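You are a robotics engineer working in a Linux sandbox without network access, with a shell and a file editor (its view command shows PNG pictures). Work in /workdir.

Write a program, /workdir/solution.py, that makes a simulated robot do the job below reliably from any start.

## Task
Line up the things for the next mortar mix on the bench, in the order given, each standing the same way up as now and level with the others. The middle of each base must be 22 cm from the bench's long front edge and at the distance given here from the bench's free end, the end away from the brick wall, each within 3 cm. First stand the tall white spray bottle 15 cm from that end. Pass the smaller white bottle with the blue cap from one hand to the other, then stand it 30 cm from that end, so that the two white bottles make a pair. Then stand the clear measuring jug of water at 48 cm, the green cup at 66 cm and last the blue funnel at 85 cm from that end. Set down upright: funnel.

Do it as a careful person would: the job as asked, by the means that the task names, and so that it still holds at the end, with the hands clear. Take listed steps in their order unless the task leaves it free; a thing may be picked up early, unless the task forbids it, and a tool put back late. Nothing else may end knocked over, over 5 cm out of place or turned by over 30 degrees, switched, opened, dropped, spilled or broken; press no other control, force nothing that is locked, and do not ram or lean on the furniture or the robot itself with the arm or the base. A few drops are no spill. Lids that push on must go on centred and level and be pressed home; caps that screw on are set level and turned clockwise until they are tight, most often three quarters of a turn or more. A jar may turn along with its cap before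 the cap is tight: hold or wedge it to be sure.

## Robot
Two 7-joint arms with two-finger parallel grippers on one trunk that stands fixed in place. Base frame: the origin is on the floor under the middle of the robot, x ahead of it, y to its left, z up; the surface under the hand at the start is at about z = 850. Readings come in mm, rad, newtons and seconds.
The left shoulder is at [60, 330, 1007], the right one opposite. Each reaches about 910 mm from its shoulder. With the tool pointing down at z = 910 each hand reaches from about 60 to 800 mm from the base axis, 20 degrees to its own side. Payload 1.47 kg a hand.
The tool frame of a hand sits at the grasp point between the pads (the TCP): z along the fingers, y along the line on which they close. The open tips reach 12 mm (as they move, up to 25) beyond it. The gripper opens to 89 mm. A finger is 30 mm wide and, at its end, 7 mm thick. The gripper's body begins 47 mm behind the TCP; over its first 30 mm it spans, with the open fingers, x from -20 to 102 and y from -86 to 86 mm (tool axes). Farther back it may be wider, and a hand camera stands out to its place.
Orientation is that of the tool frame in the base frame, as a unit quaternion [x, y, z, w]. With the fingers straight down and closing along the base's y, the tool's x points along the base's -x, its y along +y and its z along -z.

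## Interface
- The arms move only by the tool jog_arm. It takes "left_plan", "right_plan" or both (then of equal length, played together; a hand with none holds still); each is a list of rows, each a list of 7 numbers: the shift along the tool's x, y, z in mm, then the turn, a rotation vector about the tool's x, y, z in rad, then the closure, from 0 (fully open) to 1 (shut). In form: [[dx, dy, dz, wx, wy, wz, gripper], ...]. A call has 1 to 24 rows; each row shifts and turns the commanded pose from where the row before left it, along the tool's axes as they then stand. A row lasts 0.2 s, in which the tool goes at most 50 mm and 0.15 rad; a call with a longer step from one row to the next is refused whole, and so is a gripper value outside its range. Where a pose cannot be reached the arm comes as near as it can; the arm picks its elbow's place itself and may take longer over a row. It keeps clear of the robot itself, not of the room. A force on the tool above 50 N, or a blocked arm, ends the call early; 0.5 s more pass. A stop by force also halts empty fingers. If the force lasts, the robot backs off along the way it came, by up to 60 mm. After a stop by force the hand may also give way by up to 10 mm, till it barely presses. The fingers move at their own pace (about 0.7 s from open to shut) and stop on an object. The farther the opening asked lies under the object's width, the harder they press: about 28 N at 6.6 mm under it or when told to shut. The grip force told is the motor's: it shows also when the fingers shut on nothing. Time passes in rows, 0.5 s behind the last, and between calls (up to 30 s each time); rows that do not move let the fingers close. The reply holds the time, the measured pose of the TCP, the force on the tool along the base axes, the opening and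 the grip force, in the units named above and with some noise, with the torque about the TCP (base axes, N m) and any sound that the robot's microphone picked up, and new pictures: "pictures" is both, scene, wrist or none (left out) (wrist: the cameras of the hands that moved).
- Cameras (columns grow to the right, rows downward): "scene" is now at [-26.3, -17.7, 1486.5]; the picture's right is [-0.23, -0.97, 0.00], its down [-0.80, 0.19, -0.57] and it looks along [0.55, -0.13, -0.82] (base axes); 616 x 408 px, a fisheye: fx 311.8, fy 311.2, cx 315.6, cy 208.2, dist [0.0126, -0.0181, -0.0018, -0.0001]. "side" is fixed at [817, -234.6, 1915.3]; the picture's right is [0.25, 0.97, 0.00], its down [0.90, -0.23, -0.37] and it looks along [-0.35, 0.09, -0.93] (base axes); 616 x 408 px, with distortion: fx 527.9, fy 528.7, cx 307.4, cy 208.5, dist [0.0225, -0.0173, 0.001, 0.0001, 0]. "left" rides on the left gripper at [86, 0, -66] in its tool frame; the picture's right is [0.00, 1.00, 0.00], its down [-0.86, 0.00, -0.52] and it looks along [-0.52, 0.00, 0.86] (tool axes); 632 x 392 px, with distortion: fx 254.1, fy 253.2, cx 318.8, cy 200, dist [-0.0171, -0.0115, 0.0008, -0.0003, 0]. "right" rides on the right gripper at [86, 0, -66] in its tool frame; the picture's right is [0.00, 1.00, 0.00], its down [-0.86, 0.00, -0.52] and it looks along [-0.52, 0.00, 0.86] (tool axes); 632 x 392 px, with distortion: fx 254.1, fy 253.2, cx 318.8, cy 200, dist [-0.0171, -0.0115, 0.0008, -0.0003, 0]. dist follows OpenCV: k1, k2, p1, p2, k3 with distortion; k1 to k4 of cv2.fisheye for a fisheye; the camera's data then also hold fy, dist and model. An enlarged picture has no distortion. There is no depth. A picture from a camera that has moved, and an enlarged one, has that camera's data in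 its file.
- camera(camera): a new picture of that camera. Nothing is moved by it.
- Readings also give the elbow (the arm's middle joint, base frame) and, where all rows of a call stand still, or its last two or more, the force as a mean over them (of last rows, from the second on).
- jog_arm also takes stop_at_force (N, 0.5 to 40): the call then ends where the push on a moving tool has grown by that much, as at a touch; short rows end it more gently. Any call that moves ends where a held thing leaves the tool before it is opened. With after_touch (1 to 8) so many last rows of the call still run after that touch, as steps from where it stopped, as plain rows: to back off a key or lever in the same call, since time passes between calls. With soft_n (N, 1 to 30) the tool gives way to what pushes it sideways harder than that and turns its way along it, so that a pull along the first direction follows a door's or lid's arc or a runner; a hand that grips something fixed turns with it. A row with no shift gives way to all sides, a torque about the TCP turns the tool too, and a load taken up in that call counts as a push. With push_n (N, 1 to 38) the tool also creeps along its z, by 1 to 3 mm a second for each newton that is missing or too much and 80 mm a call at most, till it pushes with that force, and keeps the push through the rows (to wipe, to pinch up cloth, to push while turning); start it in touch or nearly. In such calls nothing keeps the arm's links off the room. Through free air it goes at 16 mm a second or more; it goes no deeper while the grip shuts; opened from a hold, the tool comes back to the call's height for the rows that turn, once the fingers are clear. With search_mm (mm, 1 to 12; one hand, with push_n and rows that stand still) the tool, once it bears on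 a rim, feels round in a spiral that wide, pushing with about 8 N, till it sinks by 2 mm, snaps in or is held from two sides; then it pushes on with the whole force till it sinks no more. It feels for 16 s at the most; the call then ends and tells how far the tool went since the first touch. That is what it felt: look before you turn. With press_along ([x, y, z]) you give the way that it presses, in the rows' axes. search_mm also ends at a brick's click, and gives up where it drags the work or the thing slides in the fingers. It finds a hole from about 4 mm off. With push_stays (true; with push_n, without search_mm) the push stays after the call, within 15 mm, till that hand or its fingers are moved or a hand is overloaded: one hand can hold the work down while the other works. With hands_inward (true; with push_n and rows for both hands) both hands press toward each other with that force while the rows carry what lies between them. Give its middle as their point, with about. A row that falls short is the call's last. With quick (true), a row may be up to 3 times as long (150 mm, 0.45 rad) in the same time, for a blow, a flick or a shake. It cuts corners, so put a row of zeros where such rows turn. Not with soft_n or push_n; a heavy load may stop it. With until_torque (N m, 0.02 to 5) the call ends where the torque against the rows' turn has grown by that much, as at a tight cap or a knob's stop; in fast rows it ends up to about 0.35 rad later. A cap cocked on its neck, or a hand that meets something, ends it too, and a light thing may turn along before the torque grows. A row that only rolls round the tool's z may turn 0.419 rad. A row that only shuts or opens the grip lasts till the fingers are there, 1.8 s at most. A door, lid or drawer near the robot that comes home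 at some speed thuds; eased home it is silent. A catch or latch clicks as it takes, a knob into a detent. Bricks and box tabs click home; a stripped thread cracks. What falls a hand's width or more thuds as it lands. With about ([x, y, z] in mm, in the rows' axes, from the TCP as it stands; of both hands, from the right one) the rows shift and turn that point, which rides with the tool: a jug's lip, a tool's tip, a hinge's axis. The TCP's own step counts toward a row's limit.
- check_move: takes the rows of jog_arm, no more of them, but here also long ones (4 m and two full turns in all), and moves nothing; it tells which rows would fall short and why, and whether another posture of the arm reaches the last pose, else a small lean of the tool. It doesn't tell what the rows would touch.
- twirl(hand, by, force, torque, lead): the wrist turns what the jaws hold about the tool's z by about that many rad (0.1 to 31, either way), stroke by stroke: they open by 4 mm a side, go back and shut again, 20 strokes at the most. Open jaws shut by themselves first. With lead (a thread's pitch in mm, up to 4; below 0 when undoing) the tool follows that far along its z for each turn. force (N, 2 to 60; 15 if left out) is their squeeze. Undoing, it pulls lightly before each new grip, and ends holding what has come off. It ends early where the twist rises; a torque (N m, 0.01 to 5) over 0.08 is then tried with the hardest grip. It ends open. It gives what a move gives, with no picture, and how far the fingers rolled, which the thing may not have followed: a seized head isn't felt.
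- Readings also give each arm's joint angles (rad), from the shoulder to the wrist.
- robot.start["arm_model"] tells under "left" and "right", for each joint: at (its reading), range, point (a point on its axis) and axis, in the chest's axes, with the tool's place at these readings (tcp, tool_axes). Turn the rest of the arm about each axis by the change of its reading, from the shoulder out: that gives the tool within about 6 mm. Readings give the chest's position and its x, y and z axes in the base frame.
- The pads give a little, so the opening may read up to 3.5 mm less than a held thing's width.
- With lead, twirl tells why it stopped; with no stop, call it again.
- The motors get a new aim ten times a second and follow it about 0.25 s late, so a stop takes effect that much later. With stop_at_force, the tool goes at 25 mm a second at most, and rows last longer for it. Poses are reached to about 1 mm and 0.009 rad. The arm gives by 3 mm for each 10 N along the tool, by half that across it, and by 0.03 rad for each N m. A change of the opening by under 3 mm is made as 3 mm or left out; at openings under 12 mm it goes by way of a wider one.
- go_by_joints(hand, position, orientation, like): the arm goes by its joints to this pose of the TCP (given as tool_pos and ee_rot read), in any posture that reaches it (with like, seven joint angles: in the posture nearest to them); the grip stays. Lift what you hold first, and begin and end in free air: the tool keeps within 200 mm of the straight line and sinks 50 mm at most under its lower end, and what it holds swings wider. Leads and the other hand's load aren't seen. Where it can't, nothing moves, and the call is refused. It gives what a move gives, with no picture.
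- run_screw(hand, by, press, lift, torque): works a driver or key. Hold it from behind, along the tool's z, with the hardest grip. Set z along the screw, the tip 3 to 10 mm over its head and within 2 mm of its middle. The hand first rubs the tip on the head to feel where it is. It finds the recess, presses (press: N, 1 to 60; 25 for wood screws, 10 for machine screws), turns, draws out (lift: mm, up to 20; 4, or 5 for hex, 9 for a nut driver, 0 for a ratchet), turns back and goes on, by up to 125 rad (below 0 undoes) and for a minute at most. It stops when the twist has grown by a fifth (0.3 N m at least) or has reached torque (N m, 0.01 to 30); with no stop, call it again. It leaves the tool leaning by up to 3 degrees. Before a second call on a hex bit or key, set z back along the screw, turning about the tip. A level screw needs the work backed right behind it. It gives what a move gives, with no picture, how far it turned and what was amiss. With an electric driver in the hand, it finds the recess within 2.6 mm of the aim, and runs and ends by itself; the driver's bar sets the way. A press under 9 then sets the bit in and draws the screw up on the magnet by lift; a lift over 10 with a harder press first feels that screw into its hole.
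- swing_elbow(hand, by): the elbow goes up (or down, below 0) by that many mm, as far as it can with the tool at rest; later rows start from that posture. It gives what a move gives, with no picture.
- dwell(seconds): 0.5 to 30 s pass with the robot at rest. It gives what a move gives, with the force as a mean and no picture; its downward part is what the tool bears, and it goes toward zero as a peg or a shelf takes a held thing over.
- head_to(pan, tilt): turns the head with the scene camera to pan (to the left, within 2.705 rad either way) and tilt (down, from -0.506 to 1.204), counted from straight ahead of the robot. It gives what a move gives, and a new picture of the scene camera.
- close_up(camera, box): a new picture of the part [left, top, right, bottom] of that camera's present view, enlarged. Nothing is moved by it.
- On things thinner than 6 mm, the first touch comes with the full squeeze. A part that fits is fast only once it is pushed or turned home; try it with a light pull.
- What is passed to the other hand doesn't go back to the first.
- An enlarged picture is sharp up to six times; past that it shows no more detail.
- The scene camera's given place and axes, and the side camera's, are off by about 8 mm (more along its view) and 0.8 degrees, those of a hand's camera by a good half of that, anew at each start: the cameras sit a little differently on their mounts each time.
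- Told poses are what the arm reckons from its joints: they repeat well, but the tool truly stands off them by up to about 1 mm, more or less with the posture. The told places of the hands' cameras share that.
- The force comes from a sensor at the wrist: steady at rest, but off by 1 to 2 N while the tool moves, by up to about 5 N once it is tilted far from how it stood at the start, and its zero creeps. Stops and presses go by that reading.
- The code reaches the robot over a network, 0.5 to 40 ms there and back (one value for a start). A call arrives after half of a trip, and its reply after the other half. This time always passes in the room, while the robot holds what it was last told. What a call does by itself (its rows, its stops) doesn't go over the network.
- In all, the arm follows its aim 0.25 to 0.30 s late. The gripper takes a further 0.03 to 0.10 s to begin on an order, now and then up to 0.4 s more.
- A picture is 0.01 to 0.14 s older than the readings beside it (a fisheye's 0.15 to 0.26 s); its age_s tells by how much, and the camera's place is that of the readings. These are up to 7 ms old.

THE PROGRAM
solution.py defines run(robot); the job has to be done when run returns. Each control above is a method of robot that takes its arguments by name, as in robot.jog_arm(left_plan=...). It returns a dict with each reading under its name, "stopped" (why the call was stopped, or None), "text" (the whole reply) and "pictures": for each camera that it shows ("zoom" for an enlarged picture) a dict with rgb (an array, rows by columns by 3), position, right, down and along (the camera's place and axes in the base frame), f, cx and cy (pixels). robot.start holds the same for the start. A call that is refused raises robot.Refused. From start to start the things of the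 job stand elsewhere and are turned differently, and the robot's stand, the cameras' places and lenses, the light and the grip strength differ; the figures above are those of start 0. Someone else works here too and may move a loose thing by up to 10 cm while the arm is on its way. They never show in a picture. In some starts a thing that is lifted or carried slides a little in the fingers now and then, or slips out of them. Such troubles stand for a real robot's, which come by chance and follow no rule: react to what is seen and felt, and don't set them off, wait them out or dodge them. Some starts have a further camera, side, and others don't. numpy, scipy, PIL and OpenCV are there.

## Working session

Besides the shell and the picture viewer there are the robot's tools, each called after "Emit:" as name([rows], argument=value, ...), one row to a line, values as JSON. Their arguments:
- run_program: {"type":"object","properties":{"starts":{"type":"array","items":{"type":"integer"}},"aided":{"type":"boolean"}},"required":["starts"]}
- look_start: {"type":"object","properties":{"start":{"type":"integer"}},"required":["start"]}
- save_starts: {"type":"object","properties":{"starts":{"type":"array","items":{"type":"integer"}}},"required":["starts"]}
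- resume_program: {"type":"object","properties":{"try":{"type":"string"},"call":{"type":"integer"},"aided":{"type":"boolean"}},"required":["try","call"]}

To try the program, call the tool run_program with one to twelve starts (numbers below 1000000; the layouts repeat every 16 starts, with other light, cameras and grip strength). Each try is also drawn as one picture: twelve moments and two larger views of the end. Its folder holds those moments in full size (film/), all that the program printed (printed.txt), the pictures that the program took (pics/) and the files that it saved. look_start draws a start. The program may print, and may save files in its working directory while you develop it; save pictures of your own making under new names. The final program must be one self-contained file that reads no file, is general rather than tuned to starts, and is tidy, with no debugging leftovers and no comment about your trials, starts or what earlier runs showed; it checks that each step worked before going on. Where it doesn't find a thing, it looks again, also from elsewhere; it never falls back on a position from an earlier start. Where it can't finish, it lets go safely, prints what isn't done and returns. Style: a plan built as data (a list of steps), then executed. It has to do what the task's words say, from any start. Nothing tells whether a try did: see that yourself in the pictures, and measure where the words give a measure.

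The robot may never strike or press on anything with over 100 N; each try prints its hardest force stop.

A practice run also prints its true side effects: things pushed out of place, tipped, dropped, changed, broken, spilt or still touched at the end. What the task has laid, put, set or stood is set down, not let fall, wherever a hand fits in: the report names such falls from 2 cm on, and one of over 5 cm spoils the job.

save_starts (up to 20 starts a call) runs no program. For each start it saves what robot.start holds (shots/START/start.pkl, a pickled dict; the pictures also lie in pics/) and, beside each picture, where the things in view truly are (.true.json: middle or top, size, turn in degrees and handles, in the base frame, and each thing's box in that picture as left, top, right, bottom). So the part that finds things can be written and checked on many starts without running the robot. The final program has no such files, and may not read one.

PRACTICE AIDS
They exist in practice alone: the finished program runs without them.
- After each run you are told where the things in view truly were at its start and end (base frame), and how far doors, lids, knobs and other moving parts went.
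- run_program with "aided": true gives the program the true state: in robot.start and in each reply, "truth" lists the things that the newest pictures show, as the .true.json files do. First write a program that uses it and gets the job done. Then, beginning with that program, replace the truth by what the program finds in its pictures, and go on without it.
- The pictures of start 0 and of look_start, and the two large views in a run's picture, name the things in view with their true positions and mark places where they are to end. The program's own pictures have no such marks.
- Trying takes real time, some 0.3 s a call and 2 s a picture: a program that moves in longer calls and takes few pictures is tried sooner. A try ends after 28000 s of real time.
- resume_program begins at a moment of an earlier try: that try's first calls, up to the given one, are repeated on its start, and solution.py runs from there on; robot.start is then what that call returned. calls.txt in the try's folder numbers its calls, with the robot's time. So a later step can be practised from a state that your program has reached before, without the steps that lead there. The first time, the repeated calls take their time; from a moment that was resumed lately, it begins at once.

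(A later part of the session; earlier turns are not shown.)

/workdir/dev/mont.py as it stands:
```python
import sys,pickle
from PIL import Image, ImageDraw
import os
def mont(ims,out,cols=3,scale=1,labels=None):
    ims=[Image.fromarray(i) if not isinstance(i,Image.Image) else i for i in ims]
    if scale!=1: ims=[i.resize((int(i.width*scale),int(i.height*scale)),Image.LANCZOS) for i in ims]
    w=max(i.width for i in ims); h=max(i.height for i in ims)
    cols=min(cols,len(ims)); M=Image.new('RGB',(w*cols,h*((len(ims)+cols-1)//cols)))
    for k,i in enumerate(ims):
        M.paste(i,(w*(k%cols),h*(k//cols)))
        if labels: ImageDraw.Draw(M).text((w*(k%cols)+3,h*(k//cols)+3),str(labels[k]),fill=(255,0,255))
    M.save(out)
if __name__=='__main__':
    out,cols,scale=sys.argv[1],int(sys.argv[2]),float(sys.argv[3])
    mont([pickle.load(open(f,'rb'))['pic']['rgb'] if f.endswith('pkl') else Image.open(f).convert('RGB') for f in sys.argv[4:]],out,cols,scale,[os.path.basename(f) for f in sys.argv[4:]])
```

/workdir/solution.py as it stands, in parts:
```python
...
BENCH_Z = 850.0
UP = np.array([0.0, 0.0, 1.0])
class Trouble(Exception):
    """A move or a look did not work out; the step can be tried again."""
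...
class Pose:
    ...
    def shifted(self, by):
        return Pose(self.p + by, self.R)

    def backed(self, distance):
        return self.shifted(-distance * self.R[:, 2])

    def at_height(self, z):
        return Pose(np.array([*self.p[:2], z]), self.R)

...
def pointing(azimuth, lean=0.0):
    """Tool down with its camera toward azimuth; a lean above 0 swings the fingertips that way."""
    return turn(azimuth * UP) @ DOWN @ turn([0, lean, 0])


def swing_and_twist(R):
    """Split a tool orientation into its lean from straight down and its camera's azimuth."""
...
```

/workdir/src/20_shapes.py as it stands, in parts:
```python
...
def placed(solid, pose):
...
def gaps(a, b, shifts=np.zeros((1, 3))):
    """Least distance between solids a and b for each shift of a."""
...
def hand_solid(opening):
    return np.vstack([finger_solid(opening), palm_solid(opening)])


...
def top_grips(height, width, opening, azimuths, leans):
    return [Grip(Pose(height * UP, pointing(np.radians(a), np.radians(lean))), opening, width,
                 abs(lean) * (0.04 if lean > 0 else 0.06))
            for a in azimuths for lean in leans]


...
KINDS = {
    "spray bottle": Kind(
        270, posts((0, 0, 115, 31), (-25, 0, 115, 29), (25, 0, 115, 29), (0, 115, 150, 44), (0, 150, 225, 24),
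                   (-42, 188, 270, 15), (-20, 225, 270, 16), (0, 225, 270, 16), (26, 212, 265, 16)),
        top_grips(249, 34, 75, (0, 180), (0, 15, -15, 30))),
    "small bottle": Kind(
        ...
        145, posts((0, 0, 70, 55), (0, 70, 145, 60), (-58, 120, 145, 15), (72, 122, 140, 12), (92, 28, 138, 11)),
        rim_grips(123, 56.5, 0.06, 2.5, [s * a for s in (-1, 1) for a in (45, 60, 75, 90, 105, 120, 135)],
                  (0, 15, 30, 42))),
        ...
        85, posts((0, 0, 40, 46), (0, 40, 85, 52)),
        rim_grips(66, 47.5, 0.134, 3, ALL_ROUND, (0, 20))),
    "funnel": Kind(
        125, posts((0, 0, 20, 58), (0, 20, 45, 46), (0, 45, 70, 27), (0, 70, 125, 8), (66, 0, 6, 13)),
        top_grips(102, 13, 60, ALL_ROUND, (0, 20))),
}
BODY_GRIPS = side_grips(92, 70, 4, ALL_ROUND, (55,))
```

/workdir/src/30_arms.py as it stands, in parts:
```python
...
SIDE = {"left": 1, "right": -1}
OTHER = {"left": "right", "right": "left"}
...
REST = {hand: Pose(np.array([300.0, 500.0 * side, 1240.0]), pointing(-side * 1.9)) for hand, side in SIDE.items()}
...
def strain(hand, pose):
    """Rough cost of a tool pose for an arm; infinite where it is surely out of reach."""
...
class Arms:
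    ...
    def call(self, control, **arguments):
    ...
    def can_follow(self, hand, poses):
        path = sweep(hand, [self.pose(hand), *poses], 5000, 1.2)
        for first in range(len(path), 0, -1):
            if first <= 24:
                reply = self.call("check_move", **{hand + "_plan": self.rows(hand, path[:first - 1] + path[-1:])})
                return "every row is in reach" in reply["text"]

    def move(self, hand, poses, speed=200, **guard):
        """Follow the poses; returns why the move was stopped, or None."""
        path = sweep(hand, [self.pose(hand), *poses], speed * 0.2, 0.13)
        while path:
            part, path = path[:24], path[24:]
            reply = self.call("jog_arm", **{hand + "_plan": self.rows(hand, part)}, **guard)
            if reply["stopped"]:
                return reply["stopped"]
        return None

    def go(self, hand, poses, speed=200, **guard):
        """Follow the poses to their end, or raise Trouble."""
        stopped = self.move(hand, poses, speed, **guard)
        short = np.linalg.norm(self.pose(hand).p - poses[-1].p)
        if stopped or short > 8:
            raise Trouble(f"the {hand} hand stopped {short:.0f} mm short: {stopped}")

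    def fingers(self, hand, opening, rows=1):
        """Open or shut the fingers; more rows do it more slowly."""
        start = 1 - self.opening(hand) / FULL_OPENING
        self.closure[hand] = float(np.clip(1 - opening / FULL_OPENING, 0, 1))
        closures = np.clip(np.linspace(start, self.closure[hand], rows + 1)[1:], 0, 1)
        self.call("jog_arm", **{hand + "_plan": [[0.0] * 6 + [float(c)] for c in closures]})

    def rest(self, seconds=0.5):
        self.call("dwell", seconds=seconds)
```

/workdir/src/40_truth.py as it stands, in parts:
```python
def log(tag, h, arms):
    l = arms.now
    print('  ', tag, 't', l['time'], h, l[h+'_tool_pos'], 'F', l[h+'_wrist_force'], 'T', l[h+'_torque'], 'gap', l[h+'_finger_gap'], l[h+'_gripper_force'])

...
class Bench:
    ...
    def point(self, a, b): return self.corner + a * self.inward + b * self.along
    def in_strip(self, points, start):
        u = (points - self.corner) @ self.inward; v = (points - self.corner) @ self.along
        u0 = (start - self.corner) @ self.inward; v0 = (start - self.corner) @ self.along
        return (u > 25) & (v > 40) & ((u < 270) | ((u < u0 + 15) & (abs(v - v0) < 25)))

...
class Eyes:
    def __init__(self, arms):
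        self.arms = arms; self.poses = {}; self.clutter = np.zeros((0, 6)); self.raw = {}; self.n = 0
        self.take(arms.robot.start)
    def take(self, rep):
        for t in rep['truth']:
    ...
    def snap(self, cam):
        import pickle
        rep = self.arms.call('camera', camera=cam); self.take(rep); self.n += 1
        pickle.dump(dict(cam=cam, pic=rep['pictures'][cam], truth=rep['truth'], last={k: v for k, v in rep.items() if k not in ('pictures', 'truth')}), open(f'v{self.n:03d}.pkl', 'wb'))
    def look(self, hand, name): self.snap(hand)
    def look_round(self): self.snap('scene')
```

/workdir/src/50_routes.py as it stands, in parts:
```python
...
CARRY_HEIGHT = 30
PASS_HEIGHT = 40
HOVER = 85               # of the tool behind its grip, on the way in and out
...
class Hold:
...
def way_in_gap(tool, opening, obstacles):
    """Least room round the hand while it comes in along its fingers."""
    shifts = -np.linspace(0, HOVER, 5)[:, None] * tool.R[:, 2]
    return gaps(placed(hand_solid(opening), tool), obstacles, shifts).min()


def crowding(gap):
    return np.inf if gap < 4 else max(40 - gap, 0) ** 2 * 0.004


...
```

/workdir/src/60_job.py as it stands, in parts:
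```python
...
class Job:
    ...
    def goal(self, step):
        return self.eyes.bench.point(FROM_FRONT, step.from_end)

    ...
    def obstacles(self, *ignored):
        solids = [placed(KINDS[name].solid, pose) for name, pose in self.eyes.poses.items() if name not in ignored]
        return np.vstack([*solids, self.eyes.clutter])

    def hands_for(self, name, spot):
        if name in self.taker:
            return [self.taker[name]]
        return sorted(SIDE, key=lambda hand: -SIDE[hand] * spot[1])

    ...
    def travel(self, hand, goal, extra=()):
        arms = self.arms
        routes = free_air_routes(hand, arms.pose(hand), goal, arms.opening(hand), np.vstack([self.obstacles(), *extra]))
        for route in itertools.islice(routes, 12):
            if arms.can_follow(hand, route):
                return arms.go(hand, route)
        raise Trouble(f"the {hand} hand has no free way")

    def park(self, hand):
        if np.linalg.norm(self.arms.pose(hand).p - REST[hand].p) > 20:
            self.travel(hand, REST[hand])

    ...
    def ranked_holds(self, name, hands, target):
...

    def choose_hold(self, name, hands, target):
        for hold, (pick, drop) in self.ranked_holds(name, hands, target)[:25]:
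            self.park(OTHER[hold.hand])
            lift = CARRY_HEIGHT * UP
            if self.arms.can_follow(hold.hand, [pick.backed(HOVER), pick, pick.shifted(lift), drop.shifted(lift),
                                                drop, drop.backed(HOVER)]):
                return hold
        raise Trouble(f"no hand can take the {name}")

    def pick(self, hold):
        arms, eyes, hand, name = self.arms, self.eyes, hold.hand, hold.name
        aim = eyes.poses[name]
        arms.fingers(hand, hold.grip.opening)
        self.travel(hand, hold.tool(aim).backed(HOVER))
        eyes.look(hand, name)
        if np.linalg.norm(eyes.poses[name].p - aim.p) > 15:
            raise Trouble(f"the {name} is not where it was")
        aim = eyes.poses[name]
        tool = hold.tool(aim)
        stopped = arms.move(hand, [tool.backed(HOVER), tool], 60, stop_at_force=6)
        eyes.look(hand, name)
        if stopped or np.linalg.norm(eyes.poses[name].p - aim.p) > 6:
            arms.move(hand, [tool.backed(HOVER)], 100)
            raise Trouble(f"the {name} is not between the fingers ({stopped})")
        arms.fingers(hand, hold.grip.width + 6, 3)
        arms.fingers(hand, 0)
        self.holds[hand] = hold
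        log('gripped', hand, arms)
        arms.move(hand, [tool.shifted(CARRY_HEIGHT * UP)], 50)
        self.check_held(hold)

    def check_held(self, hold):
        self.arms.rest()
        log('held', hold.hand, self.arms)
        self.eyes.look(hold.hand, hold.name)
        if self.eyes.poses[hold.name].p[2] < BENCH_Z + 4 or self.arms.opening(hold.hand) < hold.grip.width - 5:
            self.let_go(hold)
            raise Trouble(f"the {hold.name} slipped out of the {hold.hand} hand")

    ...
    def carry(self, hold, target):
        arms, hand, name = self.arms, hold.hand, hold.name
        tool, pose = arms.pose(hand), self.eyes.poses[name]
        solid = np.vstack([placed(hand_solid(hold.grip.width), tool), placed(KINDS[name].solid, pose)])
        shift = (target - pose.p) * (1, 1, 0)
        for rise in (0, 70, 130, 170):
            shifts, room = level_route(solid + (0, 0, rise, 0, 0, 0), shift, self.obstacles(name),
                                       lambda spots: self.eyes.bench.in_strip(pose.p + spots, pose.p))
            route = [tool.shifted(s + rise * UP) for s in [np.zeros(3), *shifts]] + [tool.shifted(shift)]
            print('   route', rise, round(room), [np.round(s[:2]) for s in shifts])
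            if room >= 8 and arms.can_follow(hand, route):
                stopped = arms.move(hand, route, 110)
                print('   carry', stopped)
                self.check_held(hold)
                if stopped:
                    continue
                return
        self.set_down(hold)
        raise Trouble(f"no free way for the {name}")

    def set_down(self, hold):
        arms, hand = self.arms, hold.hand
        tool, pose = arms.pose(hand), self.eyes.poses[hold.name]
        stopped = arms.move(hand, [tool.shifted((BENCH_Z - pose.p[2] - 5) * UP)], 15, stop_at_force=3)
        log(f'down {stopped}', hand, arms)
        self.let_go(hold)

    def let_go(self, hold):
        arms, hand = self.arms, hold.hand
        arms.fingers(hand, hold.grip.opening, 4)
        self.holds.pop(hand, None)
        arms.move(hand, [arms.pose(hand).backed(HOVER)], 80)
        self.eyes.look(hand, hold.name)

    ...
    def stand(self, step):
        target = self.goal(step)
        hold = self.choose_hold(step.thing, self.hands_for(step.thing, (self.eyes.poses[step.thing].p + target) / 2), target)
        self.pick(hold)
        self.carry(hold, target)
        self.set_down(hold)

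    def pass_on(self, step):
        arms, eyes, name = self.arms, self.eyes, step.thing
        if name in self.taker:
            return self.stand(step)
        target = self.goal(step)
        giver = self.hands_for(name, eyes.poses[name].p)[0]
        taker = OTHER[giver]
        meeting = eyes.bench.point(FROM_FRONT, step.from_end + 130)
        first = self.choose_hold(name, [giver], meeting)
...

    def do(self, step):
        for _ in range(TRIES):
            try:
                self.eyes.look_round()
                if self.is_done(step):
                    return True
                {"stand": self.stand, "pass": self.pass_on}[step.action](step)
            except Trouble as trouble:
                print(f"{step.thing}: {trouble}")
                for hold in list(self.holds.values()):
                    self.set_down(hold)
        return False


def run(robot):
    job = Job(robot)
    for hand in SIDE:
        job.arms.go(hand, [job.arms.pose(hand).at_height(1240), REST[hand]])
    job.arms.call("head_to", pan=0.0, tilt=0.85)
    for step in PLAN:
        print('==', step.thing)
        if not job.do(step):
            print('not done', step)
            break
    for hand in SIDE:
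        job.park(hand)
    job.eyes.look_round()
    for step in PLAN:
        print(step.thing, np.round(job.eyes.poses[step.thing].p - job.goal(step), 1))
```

View /workdir/runs/005_start0/film.png

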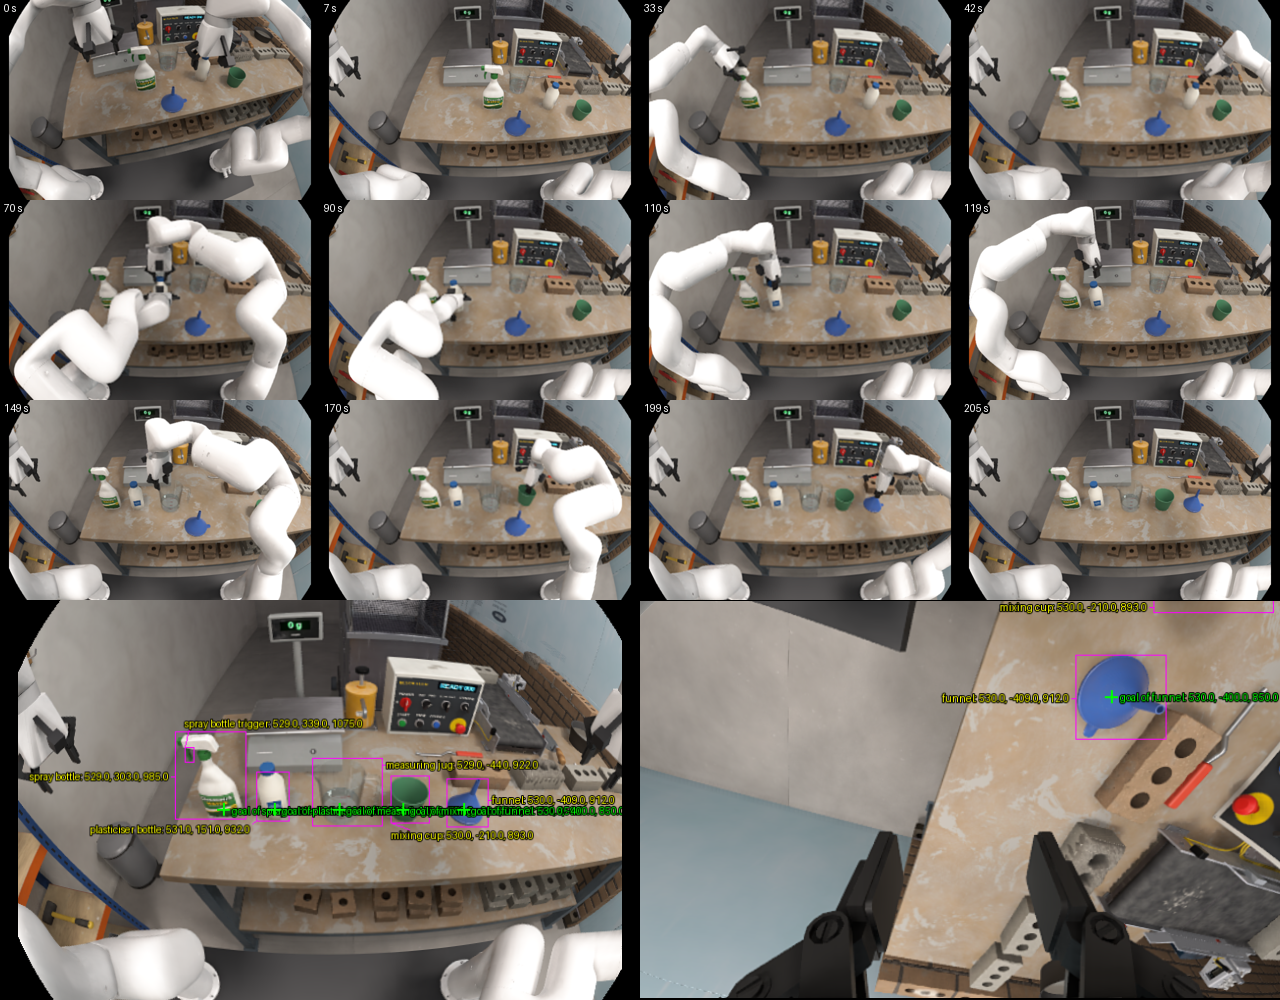

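```bash
cd /workdir; head -42 runs/005_start0/printed.txt | sed 's/stopped in row.*tool got//' | cut -c1-170
```

```text
== spray bottle
   gripped t 20.1 left [523.7, -45.8, 1098.5] F [0.3, 0.0, 0.4] T [0.0, -0.03, 0.01] gap 32.9 27.8
   held t 22.6 left [524.5, -44.0, 1128.7] F [-0.1, 0.1, -8.0] T [-0.03, -0.01, 0.0] gap 32.9 28.0
      * spray bottle [525.0, -41.0, 1015.0] -90.0 0 [880.0, 1150.0] t 22.6 moved [ 1.  1. 30.]
   route 0 75 [array([  5., 344.])]
   carry None
   held t 28.1 left [528.4, 299.5, 1128.2] F [-0.1, -0.1, -7.9] T [0.0, -0.03, 0.0] gap 32.9 27.4
      * spray bottle [528.0, 303.0, 1014.0] -90.0 0 [879.0, 1149.0] t 28.1 moved [  3. 344.  -1.]
   down  t 31.3 left [528.9, 299.3, 1098.9] F [0.1, 0.1, -6.8] T [-0.05, -0.05, 0.01] gap 32.9 28.5
      * spray bottle [529.0, 303.0, 985.0] -90.0 0 [850.0, 1120.0] t 35.2 moved [  1.   0. -29.]
== small bottle
   gripped t 48.7 right [526.6, -365.2, 1016.3] F [-1.4, 0.0, 4.7] T [-0.1, -0.07, -0.03] gap 36.6 27.9
   held t 50.9 right [525.1, -364.4, 1040.2] F [0.3, 0.3, -2.8] T [-0.06, 0.04, -0.01] gap 36.6 27.6
      * small bottle [526.0, -364.0, 956.0] -39.0 0 [874.0, 1039.0] t 50.9 moved [ 0.  1. 24.]
   route 0 42 [array([  4., 384.])]
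   carry None
   held t 56.7 right [528.3, 20.2, 1041.8] F [0.0, 0.2, -2.5] T [-0.05, 0.0, -0.01] gap 36.6 28.0
      * small bottle [529.0, 20.0, 958.0] -39.0 0 [875.0, 1041.0] t 56.7 moved [  3. 384.   2.]
   held t 59.9 right [527.8, 20.0, 1051.6] F [0.0, 0.4, -2.7] T [-0.07, -0.11, 0.0] gap 36.6 28.1
      * small bottle [500.0, 20.0, 973.0] -75.0 20 [880.0, 1065.0] t 59.9 moved [-29.   0.  15.]
   both t 73.3 left [495.7, 20.5, 971.8] F [-0.3, 0.6, 0.5] T [-0.01, 0.05, 0.0] gap 68.8 28.0
   both t 73.3 right [528.3, 20.1, 1051.5] F [0.4, -0.4, -2.6] T [-0.08, -0.11, 0.02] gap 36.6 27.7
   held t 77.9 left [496.3, 20.3, 971.7] F [0.1, 0.0, 0.6] T [-0.02, 0.06, 0.0] gap 68.8 27.4
      * small bottle [501.0, 19.0, 972.0] -75.0 20 [880.0, 1064.0] t 77.9 moved [ 1. -1. -1.]
   route 0 41 [array([ 0., 70.]), array([ 29., 131.])]
   carry None
   held t 85.4 left [524.7, 150.9, 972.5] F [0.2, -0.2, 0.5] T [0.01, 0.05, 0.01] gap 68.8 27.9
      * small bottle [530.0, 150.0, 973.0] -75.0 20 [880.0, 1065.0] t 85.4 moved [ 29. 131.   1.]
   down None t 88.4 left [525.5, 150.3, 938.4] F [-0.5, 0.2, 2.1] T [-0.03, 0.03, -0.01] gap 68.8 27.7
      * small bottle [503.0, 149.0, 932.0] -75.0 0 [850.0, 1015.0] t 91.8 moved [-27.  -1. -41.]
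   gripped t 107.6 left [503.3, 149.1, 1013.2] F [0.2, 0.0, 0.1] T [0.0, 0.01, -0.01] gap 37.4 27.4
   held t 109.9 left [502.8, 149.0, 1043.3] F [0.3, -0.3, -3.1] T [0.03, 0.04, 0.0] gap 37.4 27.1
      * small bottle [503.0, 150.0, 962.0] -75.0 1 [879.0, 1045.0] t 109.9 moved [ 0.  1. 30.]
   route 0 61 [array([27.,  0.])]
   carry None
   held t 112.5 left [530.5, 148.9, 1042.6] F [-0.2, -0.3, -3.0] T [0.04, -0.04, -0.01] gap 37.4 27.3
      * small bottle [530.0, 150.0, 962.0] -75.0 1 [879.0, 1045.0] t 112.5 moved [27.  0.  0.]
   down  t 115.7 left [530.4, 149.2, 1013.7] F [0.2, -0.1, -2.3] T [0.01, 0.02, 0.0] gap 37.4 26.9
      * small bottle [531.0, 151.0, 932.0] -75.0 0 [850.0, 1015.0] t 119.4 moved [  1.   1. -30.]
== jug
   gripped t 134.6 right [625.2, -161.1, 972.7] F [0.8, -0.2, 0.6] T [-0.05, 0.0, 0.02] gap 5.5 27.6
   held t 137.2 right [624.7, -160.8, 1003.3] F [0.0, 0.4, -4.2] T [0.14, 0.18, 0.0] gap 5.5 27.4
```

```bash
cd /workdir; python3 dev/mont.py dev/o.png 4 0.72 $(for i in 002 003 004 006 008 009 012 013 014 015 018 026 027 028 029 030 031 033 034 035 040 041 042 044; do echo runs/005_start0/v$i.pkl; done)
```

```text
(no output)
```

View /workdir/dev/o.png

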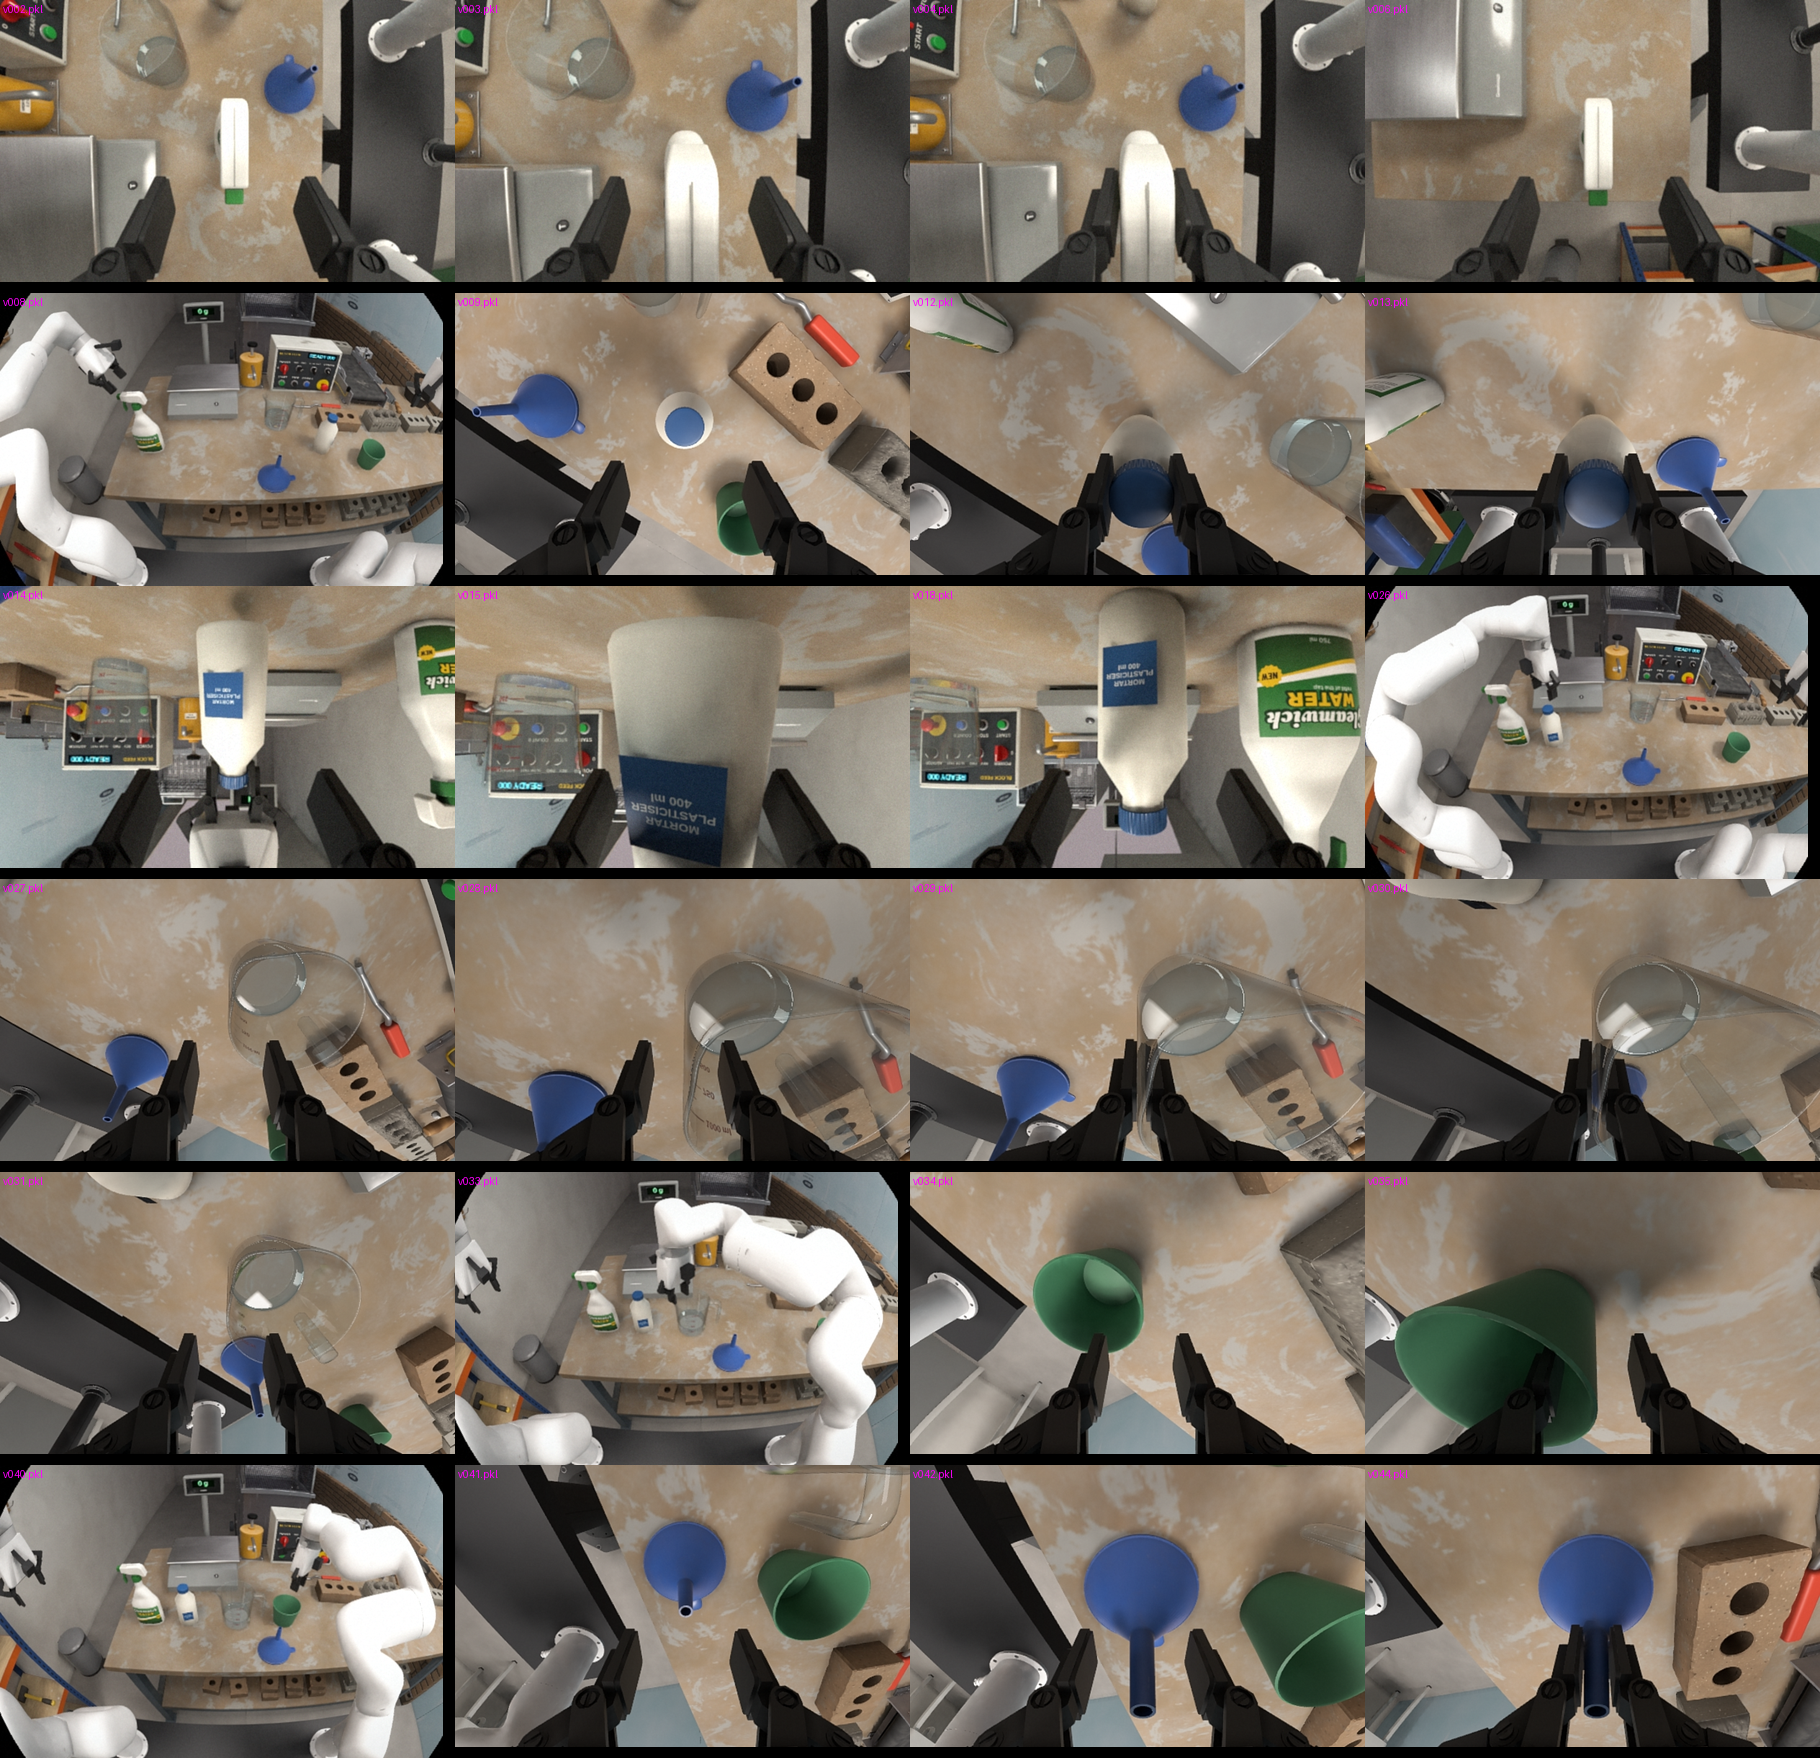

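```bash
cd /workdir; python3 - <<'E'
import re
s=open('src/60_job.py').read()
a=s.index("    def pass_on(self, step):"); b=s.index("    def do(self, step):")
s=s[:a]+'''    def ranked_meetings(self, name, giver, target):
        """Ways to pass a thing: the giver's hold, where the hands meet, and the taker's hold."""
        pose, others, taker = self.eyes.poses[name], self.obstacles(name), OTHER[giver]

        def cost(hand, grip, at):
            tool = at @ grip.tool
            effort = max(strain(hand, tool), strain(hand, tool.backed(HOVER)))
            return effort if np.isinf(effort) else effort + crowding(way_in_gap(tool, grip.opening, others))

        firsts = [(3 * g.cost + cost(giver, g, pose), g) for g in KINDS[name].grips]
        seconds = [(cost(taker, g, Pose(target, pose.R)), g) for g in BODY_GRIPS]
        firsts, seconds = ([(c, g) for c, g in grips if np.isfinite(c)] for grips in (firsts, seconds))
        apart = [[crowding(way_in_gap(second.tool, second.opening, placed(hand_solid(first.opening), first.tool)))
                  for _, second in seconds] for _, first in firsts]
        ranked = []
        for x, y in itertools.product(range(400, 680, 40), range(-200, 250, 50)):
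            at = Pose(np.array([x, y, BENCH_Z + PASS_HEIGHT]), pose.R)
            room = gaps(placed(KINDS[name].solid, at.at_height(BENCH_Z)), others)[0]
            if room < 30 or not 70 < self.eyes.bench.depth(at.p) < 250 or not firsts or not seconds:
                continue
            total = (np.array(apart) + np.array([[c + cost(giver, g, at)] for c, g in firsts])
                     + np.array([c + cost(taker, g, at) for c, g in seconds]) + np.linalg.norm(at.p - target) / 400)
            for i in np.argsort(total.min(axis=1))[:2]:
                takes = [Hold(taker, name, seconds[j][1]) for j in np.argsort(total[i]) if np.isfinite(total[i, j])]
                if takes:
                    ranked.append((total[i].min(), Hold(giver, name, firsts[i][1]), at.p, takes))
        return [entry[1:] for entry in sorted(ranked, key=lambda entry: entry[0])]

    def pass_on(self, step):
        arms, eyes, name = self.arms, self.eyes, step.thing
        if name in self.taker:
            return self.stand(step)
        target = self.goal(step)
        giver = self.hands_for(name, eyes.poses[name].p)[0]
        taker = OTHER[giver]
        self.park(taker)
        for first, meeting, takes in self.ranked_meetings(name, giver, target)[:20]:
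            if self.can_carry(first, meeting):
                break
        else:
            raise Trouble("the hands cannot meet")
        print('   meeting', meeting, np.round(np.degrees([swing_and_twist((eyes.poses[name] @ h.grip.tool).R)[1] for h in (first, takes[0])])), first.grip.cost)
        self.pick(first)
        self.carry(first, meeting)
        pose = eyes.poses[name]
        for second in takes[:6]:
            tool = second.tool(pose)
            if arms.can_follow(taker, [tool.backed(HOVER).at_height(1150), tool.backed(HOVER), tool]):
                break
        else:
            raise Trouble("the other hand cannot get there")
        arms.fingers(taker, 89)
        self.travel(taker, tool.backed(HOVER), [placed(hand_solid(37), arms.pose(giver))])
        eyes.look(taker, name)
        tool = second.tool(eyes.poses[name])
        arms.go(taker, [tool.backed(45)], 100)
        arms.go(taker, [tool], 60, stop_at_force=6)
        eyes.look(taker, name)
        arms.fingers(taker, 0)
        log('both', taker, arms); log('both', giver, arms)
        self.holds[taker] = second
        arms.fingers(giver, first.grip.opening)
        self.holds.pop(giver)
        self.taker[name] = taker
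        arms.go(giver, [arms.pose(giver).backed(HOVER)], 150)
        self.check_held(second)
        self.park(giver)
        self.carry(second, target)
        self.set_down(second)

'''+s[b:]
a=s.index("    def choose_hold("); b=s.index("    def pick(")
s=s[:a]+'''    def can_carry(self, hold, target):
        pose, lift = self.eyes.poses[hold.name], CARRY_HEIGHT * UP
        pick, drop = hold.tool(pose), hold.tool(Pose(target, pose.R))
        return self.arms.can_follow(hold.hand, [pick.backed(HOVER), pick, pick.shifted(lift), drop.shifted(lift),
                                                drop, drop.backed(HOVER)])

    def choose_hold(self, name, hands, target):
        for hold, _ in self.ranked_holds(name, hands, target)[:25]:
            self.park(OTHER[hold.hand])
            if self.can_carry(hold, target):
                print('   hold', hold.hand, np.round(np.degrees(swing_and_twist(hold.tool(self.eyes.poses[name]).R)[1])), hold.grip.cost, np.round(self.eyes.poses[name].R @ hold.grip.tool.p))
                return hold
        raise Trouble(f"no hand can take the {name}")

'''+s[b:]
s=s.replace('''    for hand in SIDE:
        job.arms.go(hand, [job.arms.pose(hand).at_height(1240), REST[hand]])
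    job.arms.call("head_to", pan=0.0, tilt=0.85)
''','''    job.arms.call("head_to", pan=-0.12, tilt=0.85)
    for hand in SIDE:
        job.arms.go(hand, [job.arms.pose(hand).at_height(1230)])
    for hand, side in SIDE.items():
        for pose in SURVEY[hand]:
            job.arms.go(hand, [pose], 250)
            job.eyes.snap(hand)
''')
s=s.replace("        self.arms.rest()\n        log('held'","        log('held'").replace("arms.fingers(hand, hold.grip.width + 6, 3)\n        ","")
s=s.replace("arms.fingers(hand, hold.grip.opening, 4)","arms.fingers(hand, hold.grip.opening)").replace("backed(HOVER)], 80)","backed(HOVER)], 150)")
s=s.replace("stopped = arms.move(hand, route, 110)","stopped = arms.move(hand, route, 150)")
s=s.replace('''        stopped = arms.move(hand, [tool.shifted((BENCH_Z - pose.p[2] - 5) * UP)], 15, stop_at_force=3)''','''        stopped = arms.move(hand, [tool.shifted((BENCH_Z - pose.p[2] - 5) * UP)], 25, stop_at_force=3)''')
s=s.replace("log(f'down {stopped}', hand, arms)","log(f'down {bool(stopped)}', hand, arms)")
open('src/60_job.py','w').write(s)
s=open('src/30_arms.py').read()
s=re.sub(r"REST = .*\n",'''REST = {hand: Pose(np.array([330.0, 420.0 * side, 1230.0]), pointing(-side * 1.5, 0.4)) for hand, side in SIDE.items()}
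SURVEY = {hand: [Pose(np.array([390.0, 260.0 * side, 1230.0]), pointing(np.pi)),
                 Pose(np.array([520.0, 190.0 * side, 1200.0]), pointing(-side * 0.2, 0.4)),
                 REST[hand]] for hand, side in SIDE.items()}
''',s)
s=s.replace("speed * 0.2, 0.13)","speed * 0.2, 0.14)")
open('src/30_arms.py','w').write(s)
s=open('src/40_truth.py').read()
s=s.replace("    def in_strip","    def depth(self, p): return (p - self.corner) @ self.inward\n    def in_strip")
s=s.replace("    def look_round(self): self.snap('scene')","""    def look_round(self):
        self.snap('scene')
        if self.n < 9:
            import pickle
            for k, box in enumerate([[110, 90, 360, 270], [280, 90, 530, 270]]):
                rep = self.arms.call('close_up', camera='scene', box=box)
                pickle.dump(dict(cam='scene', pic=rep['pictures']['zoom'], truth=rep['truth'], last={}), open(f'z{k}.pkl', 'wb'))""")
s=s.replace("last={k: v for k, v in rep.items() if k not in ('pictures', 'truth')}","last={k: v for k, v in self.arms.now.items() if k not in ('pictures', 'truth')}")
s=s.replace("        self.take(arms.robot.start)","        self.take(arms.robot.start)\n        import pickle; pickle.dump(arms.robot.start, open('start.pkl', 'wb'))")
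open('src/40_truth.py','w').write(s)
s=open('src/20_shapes.py').read()
s=s.replace("0.06, 2.5,","0.06, 5,").replace("0.134, 3,","0.134, 4.5,").replace("top_grips(102, 13,","top_grips(102, 18,")
open('src/20_shapes.py','w').write(s)
s=open('src/50_routes.py').read()
s=s.replace("PASS_HEIGHT = 40","PASS_HEIGHT = 30")
open('src/50_routes.py','w').write(s)
E
cat src/10* src/20* src/30* src/40_truth.py src/50* src/60* src/90* > solution.py; python3 -c "import solution"
```

```text
(no output)
```

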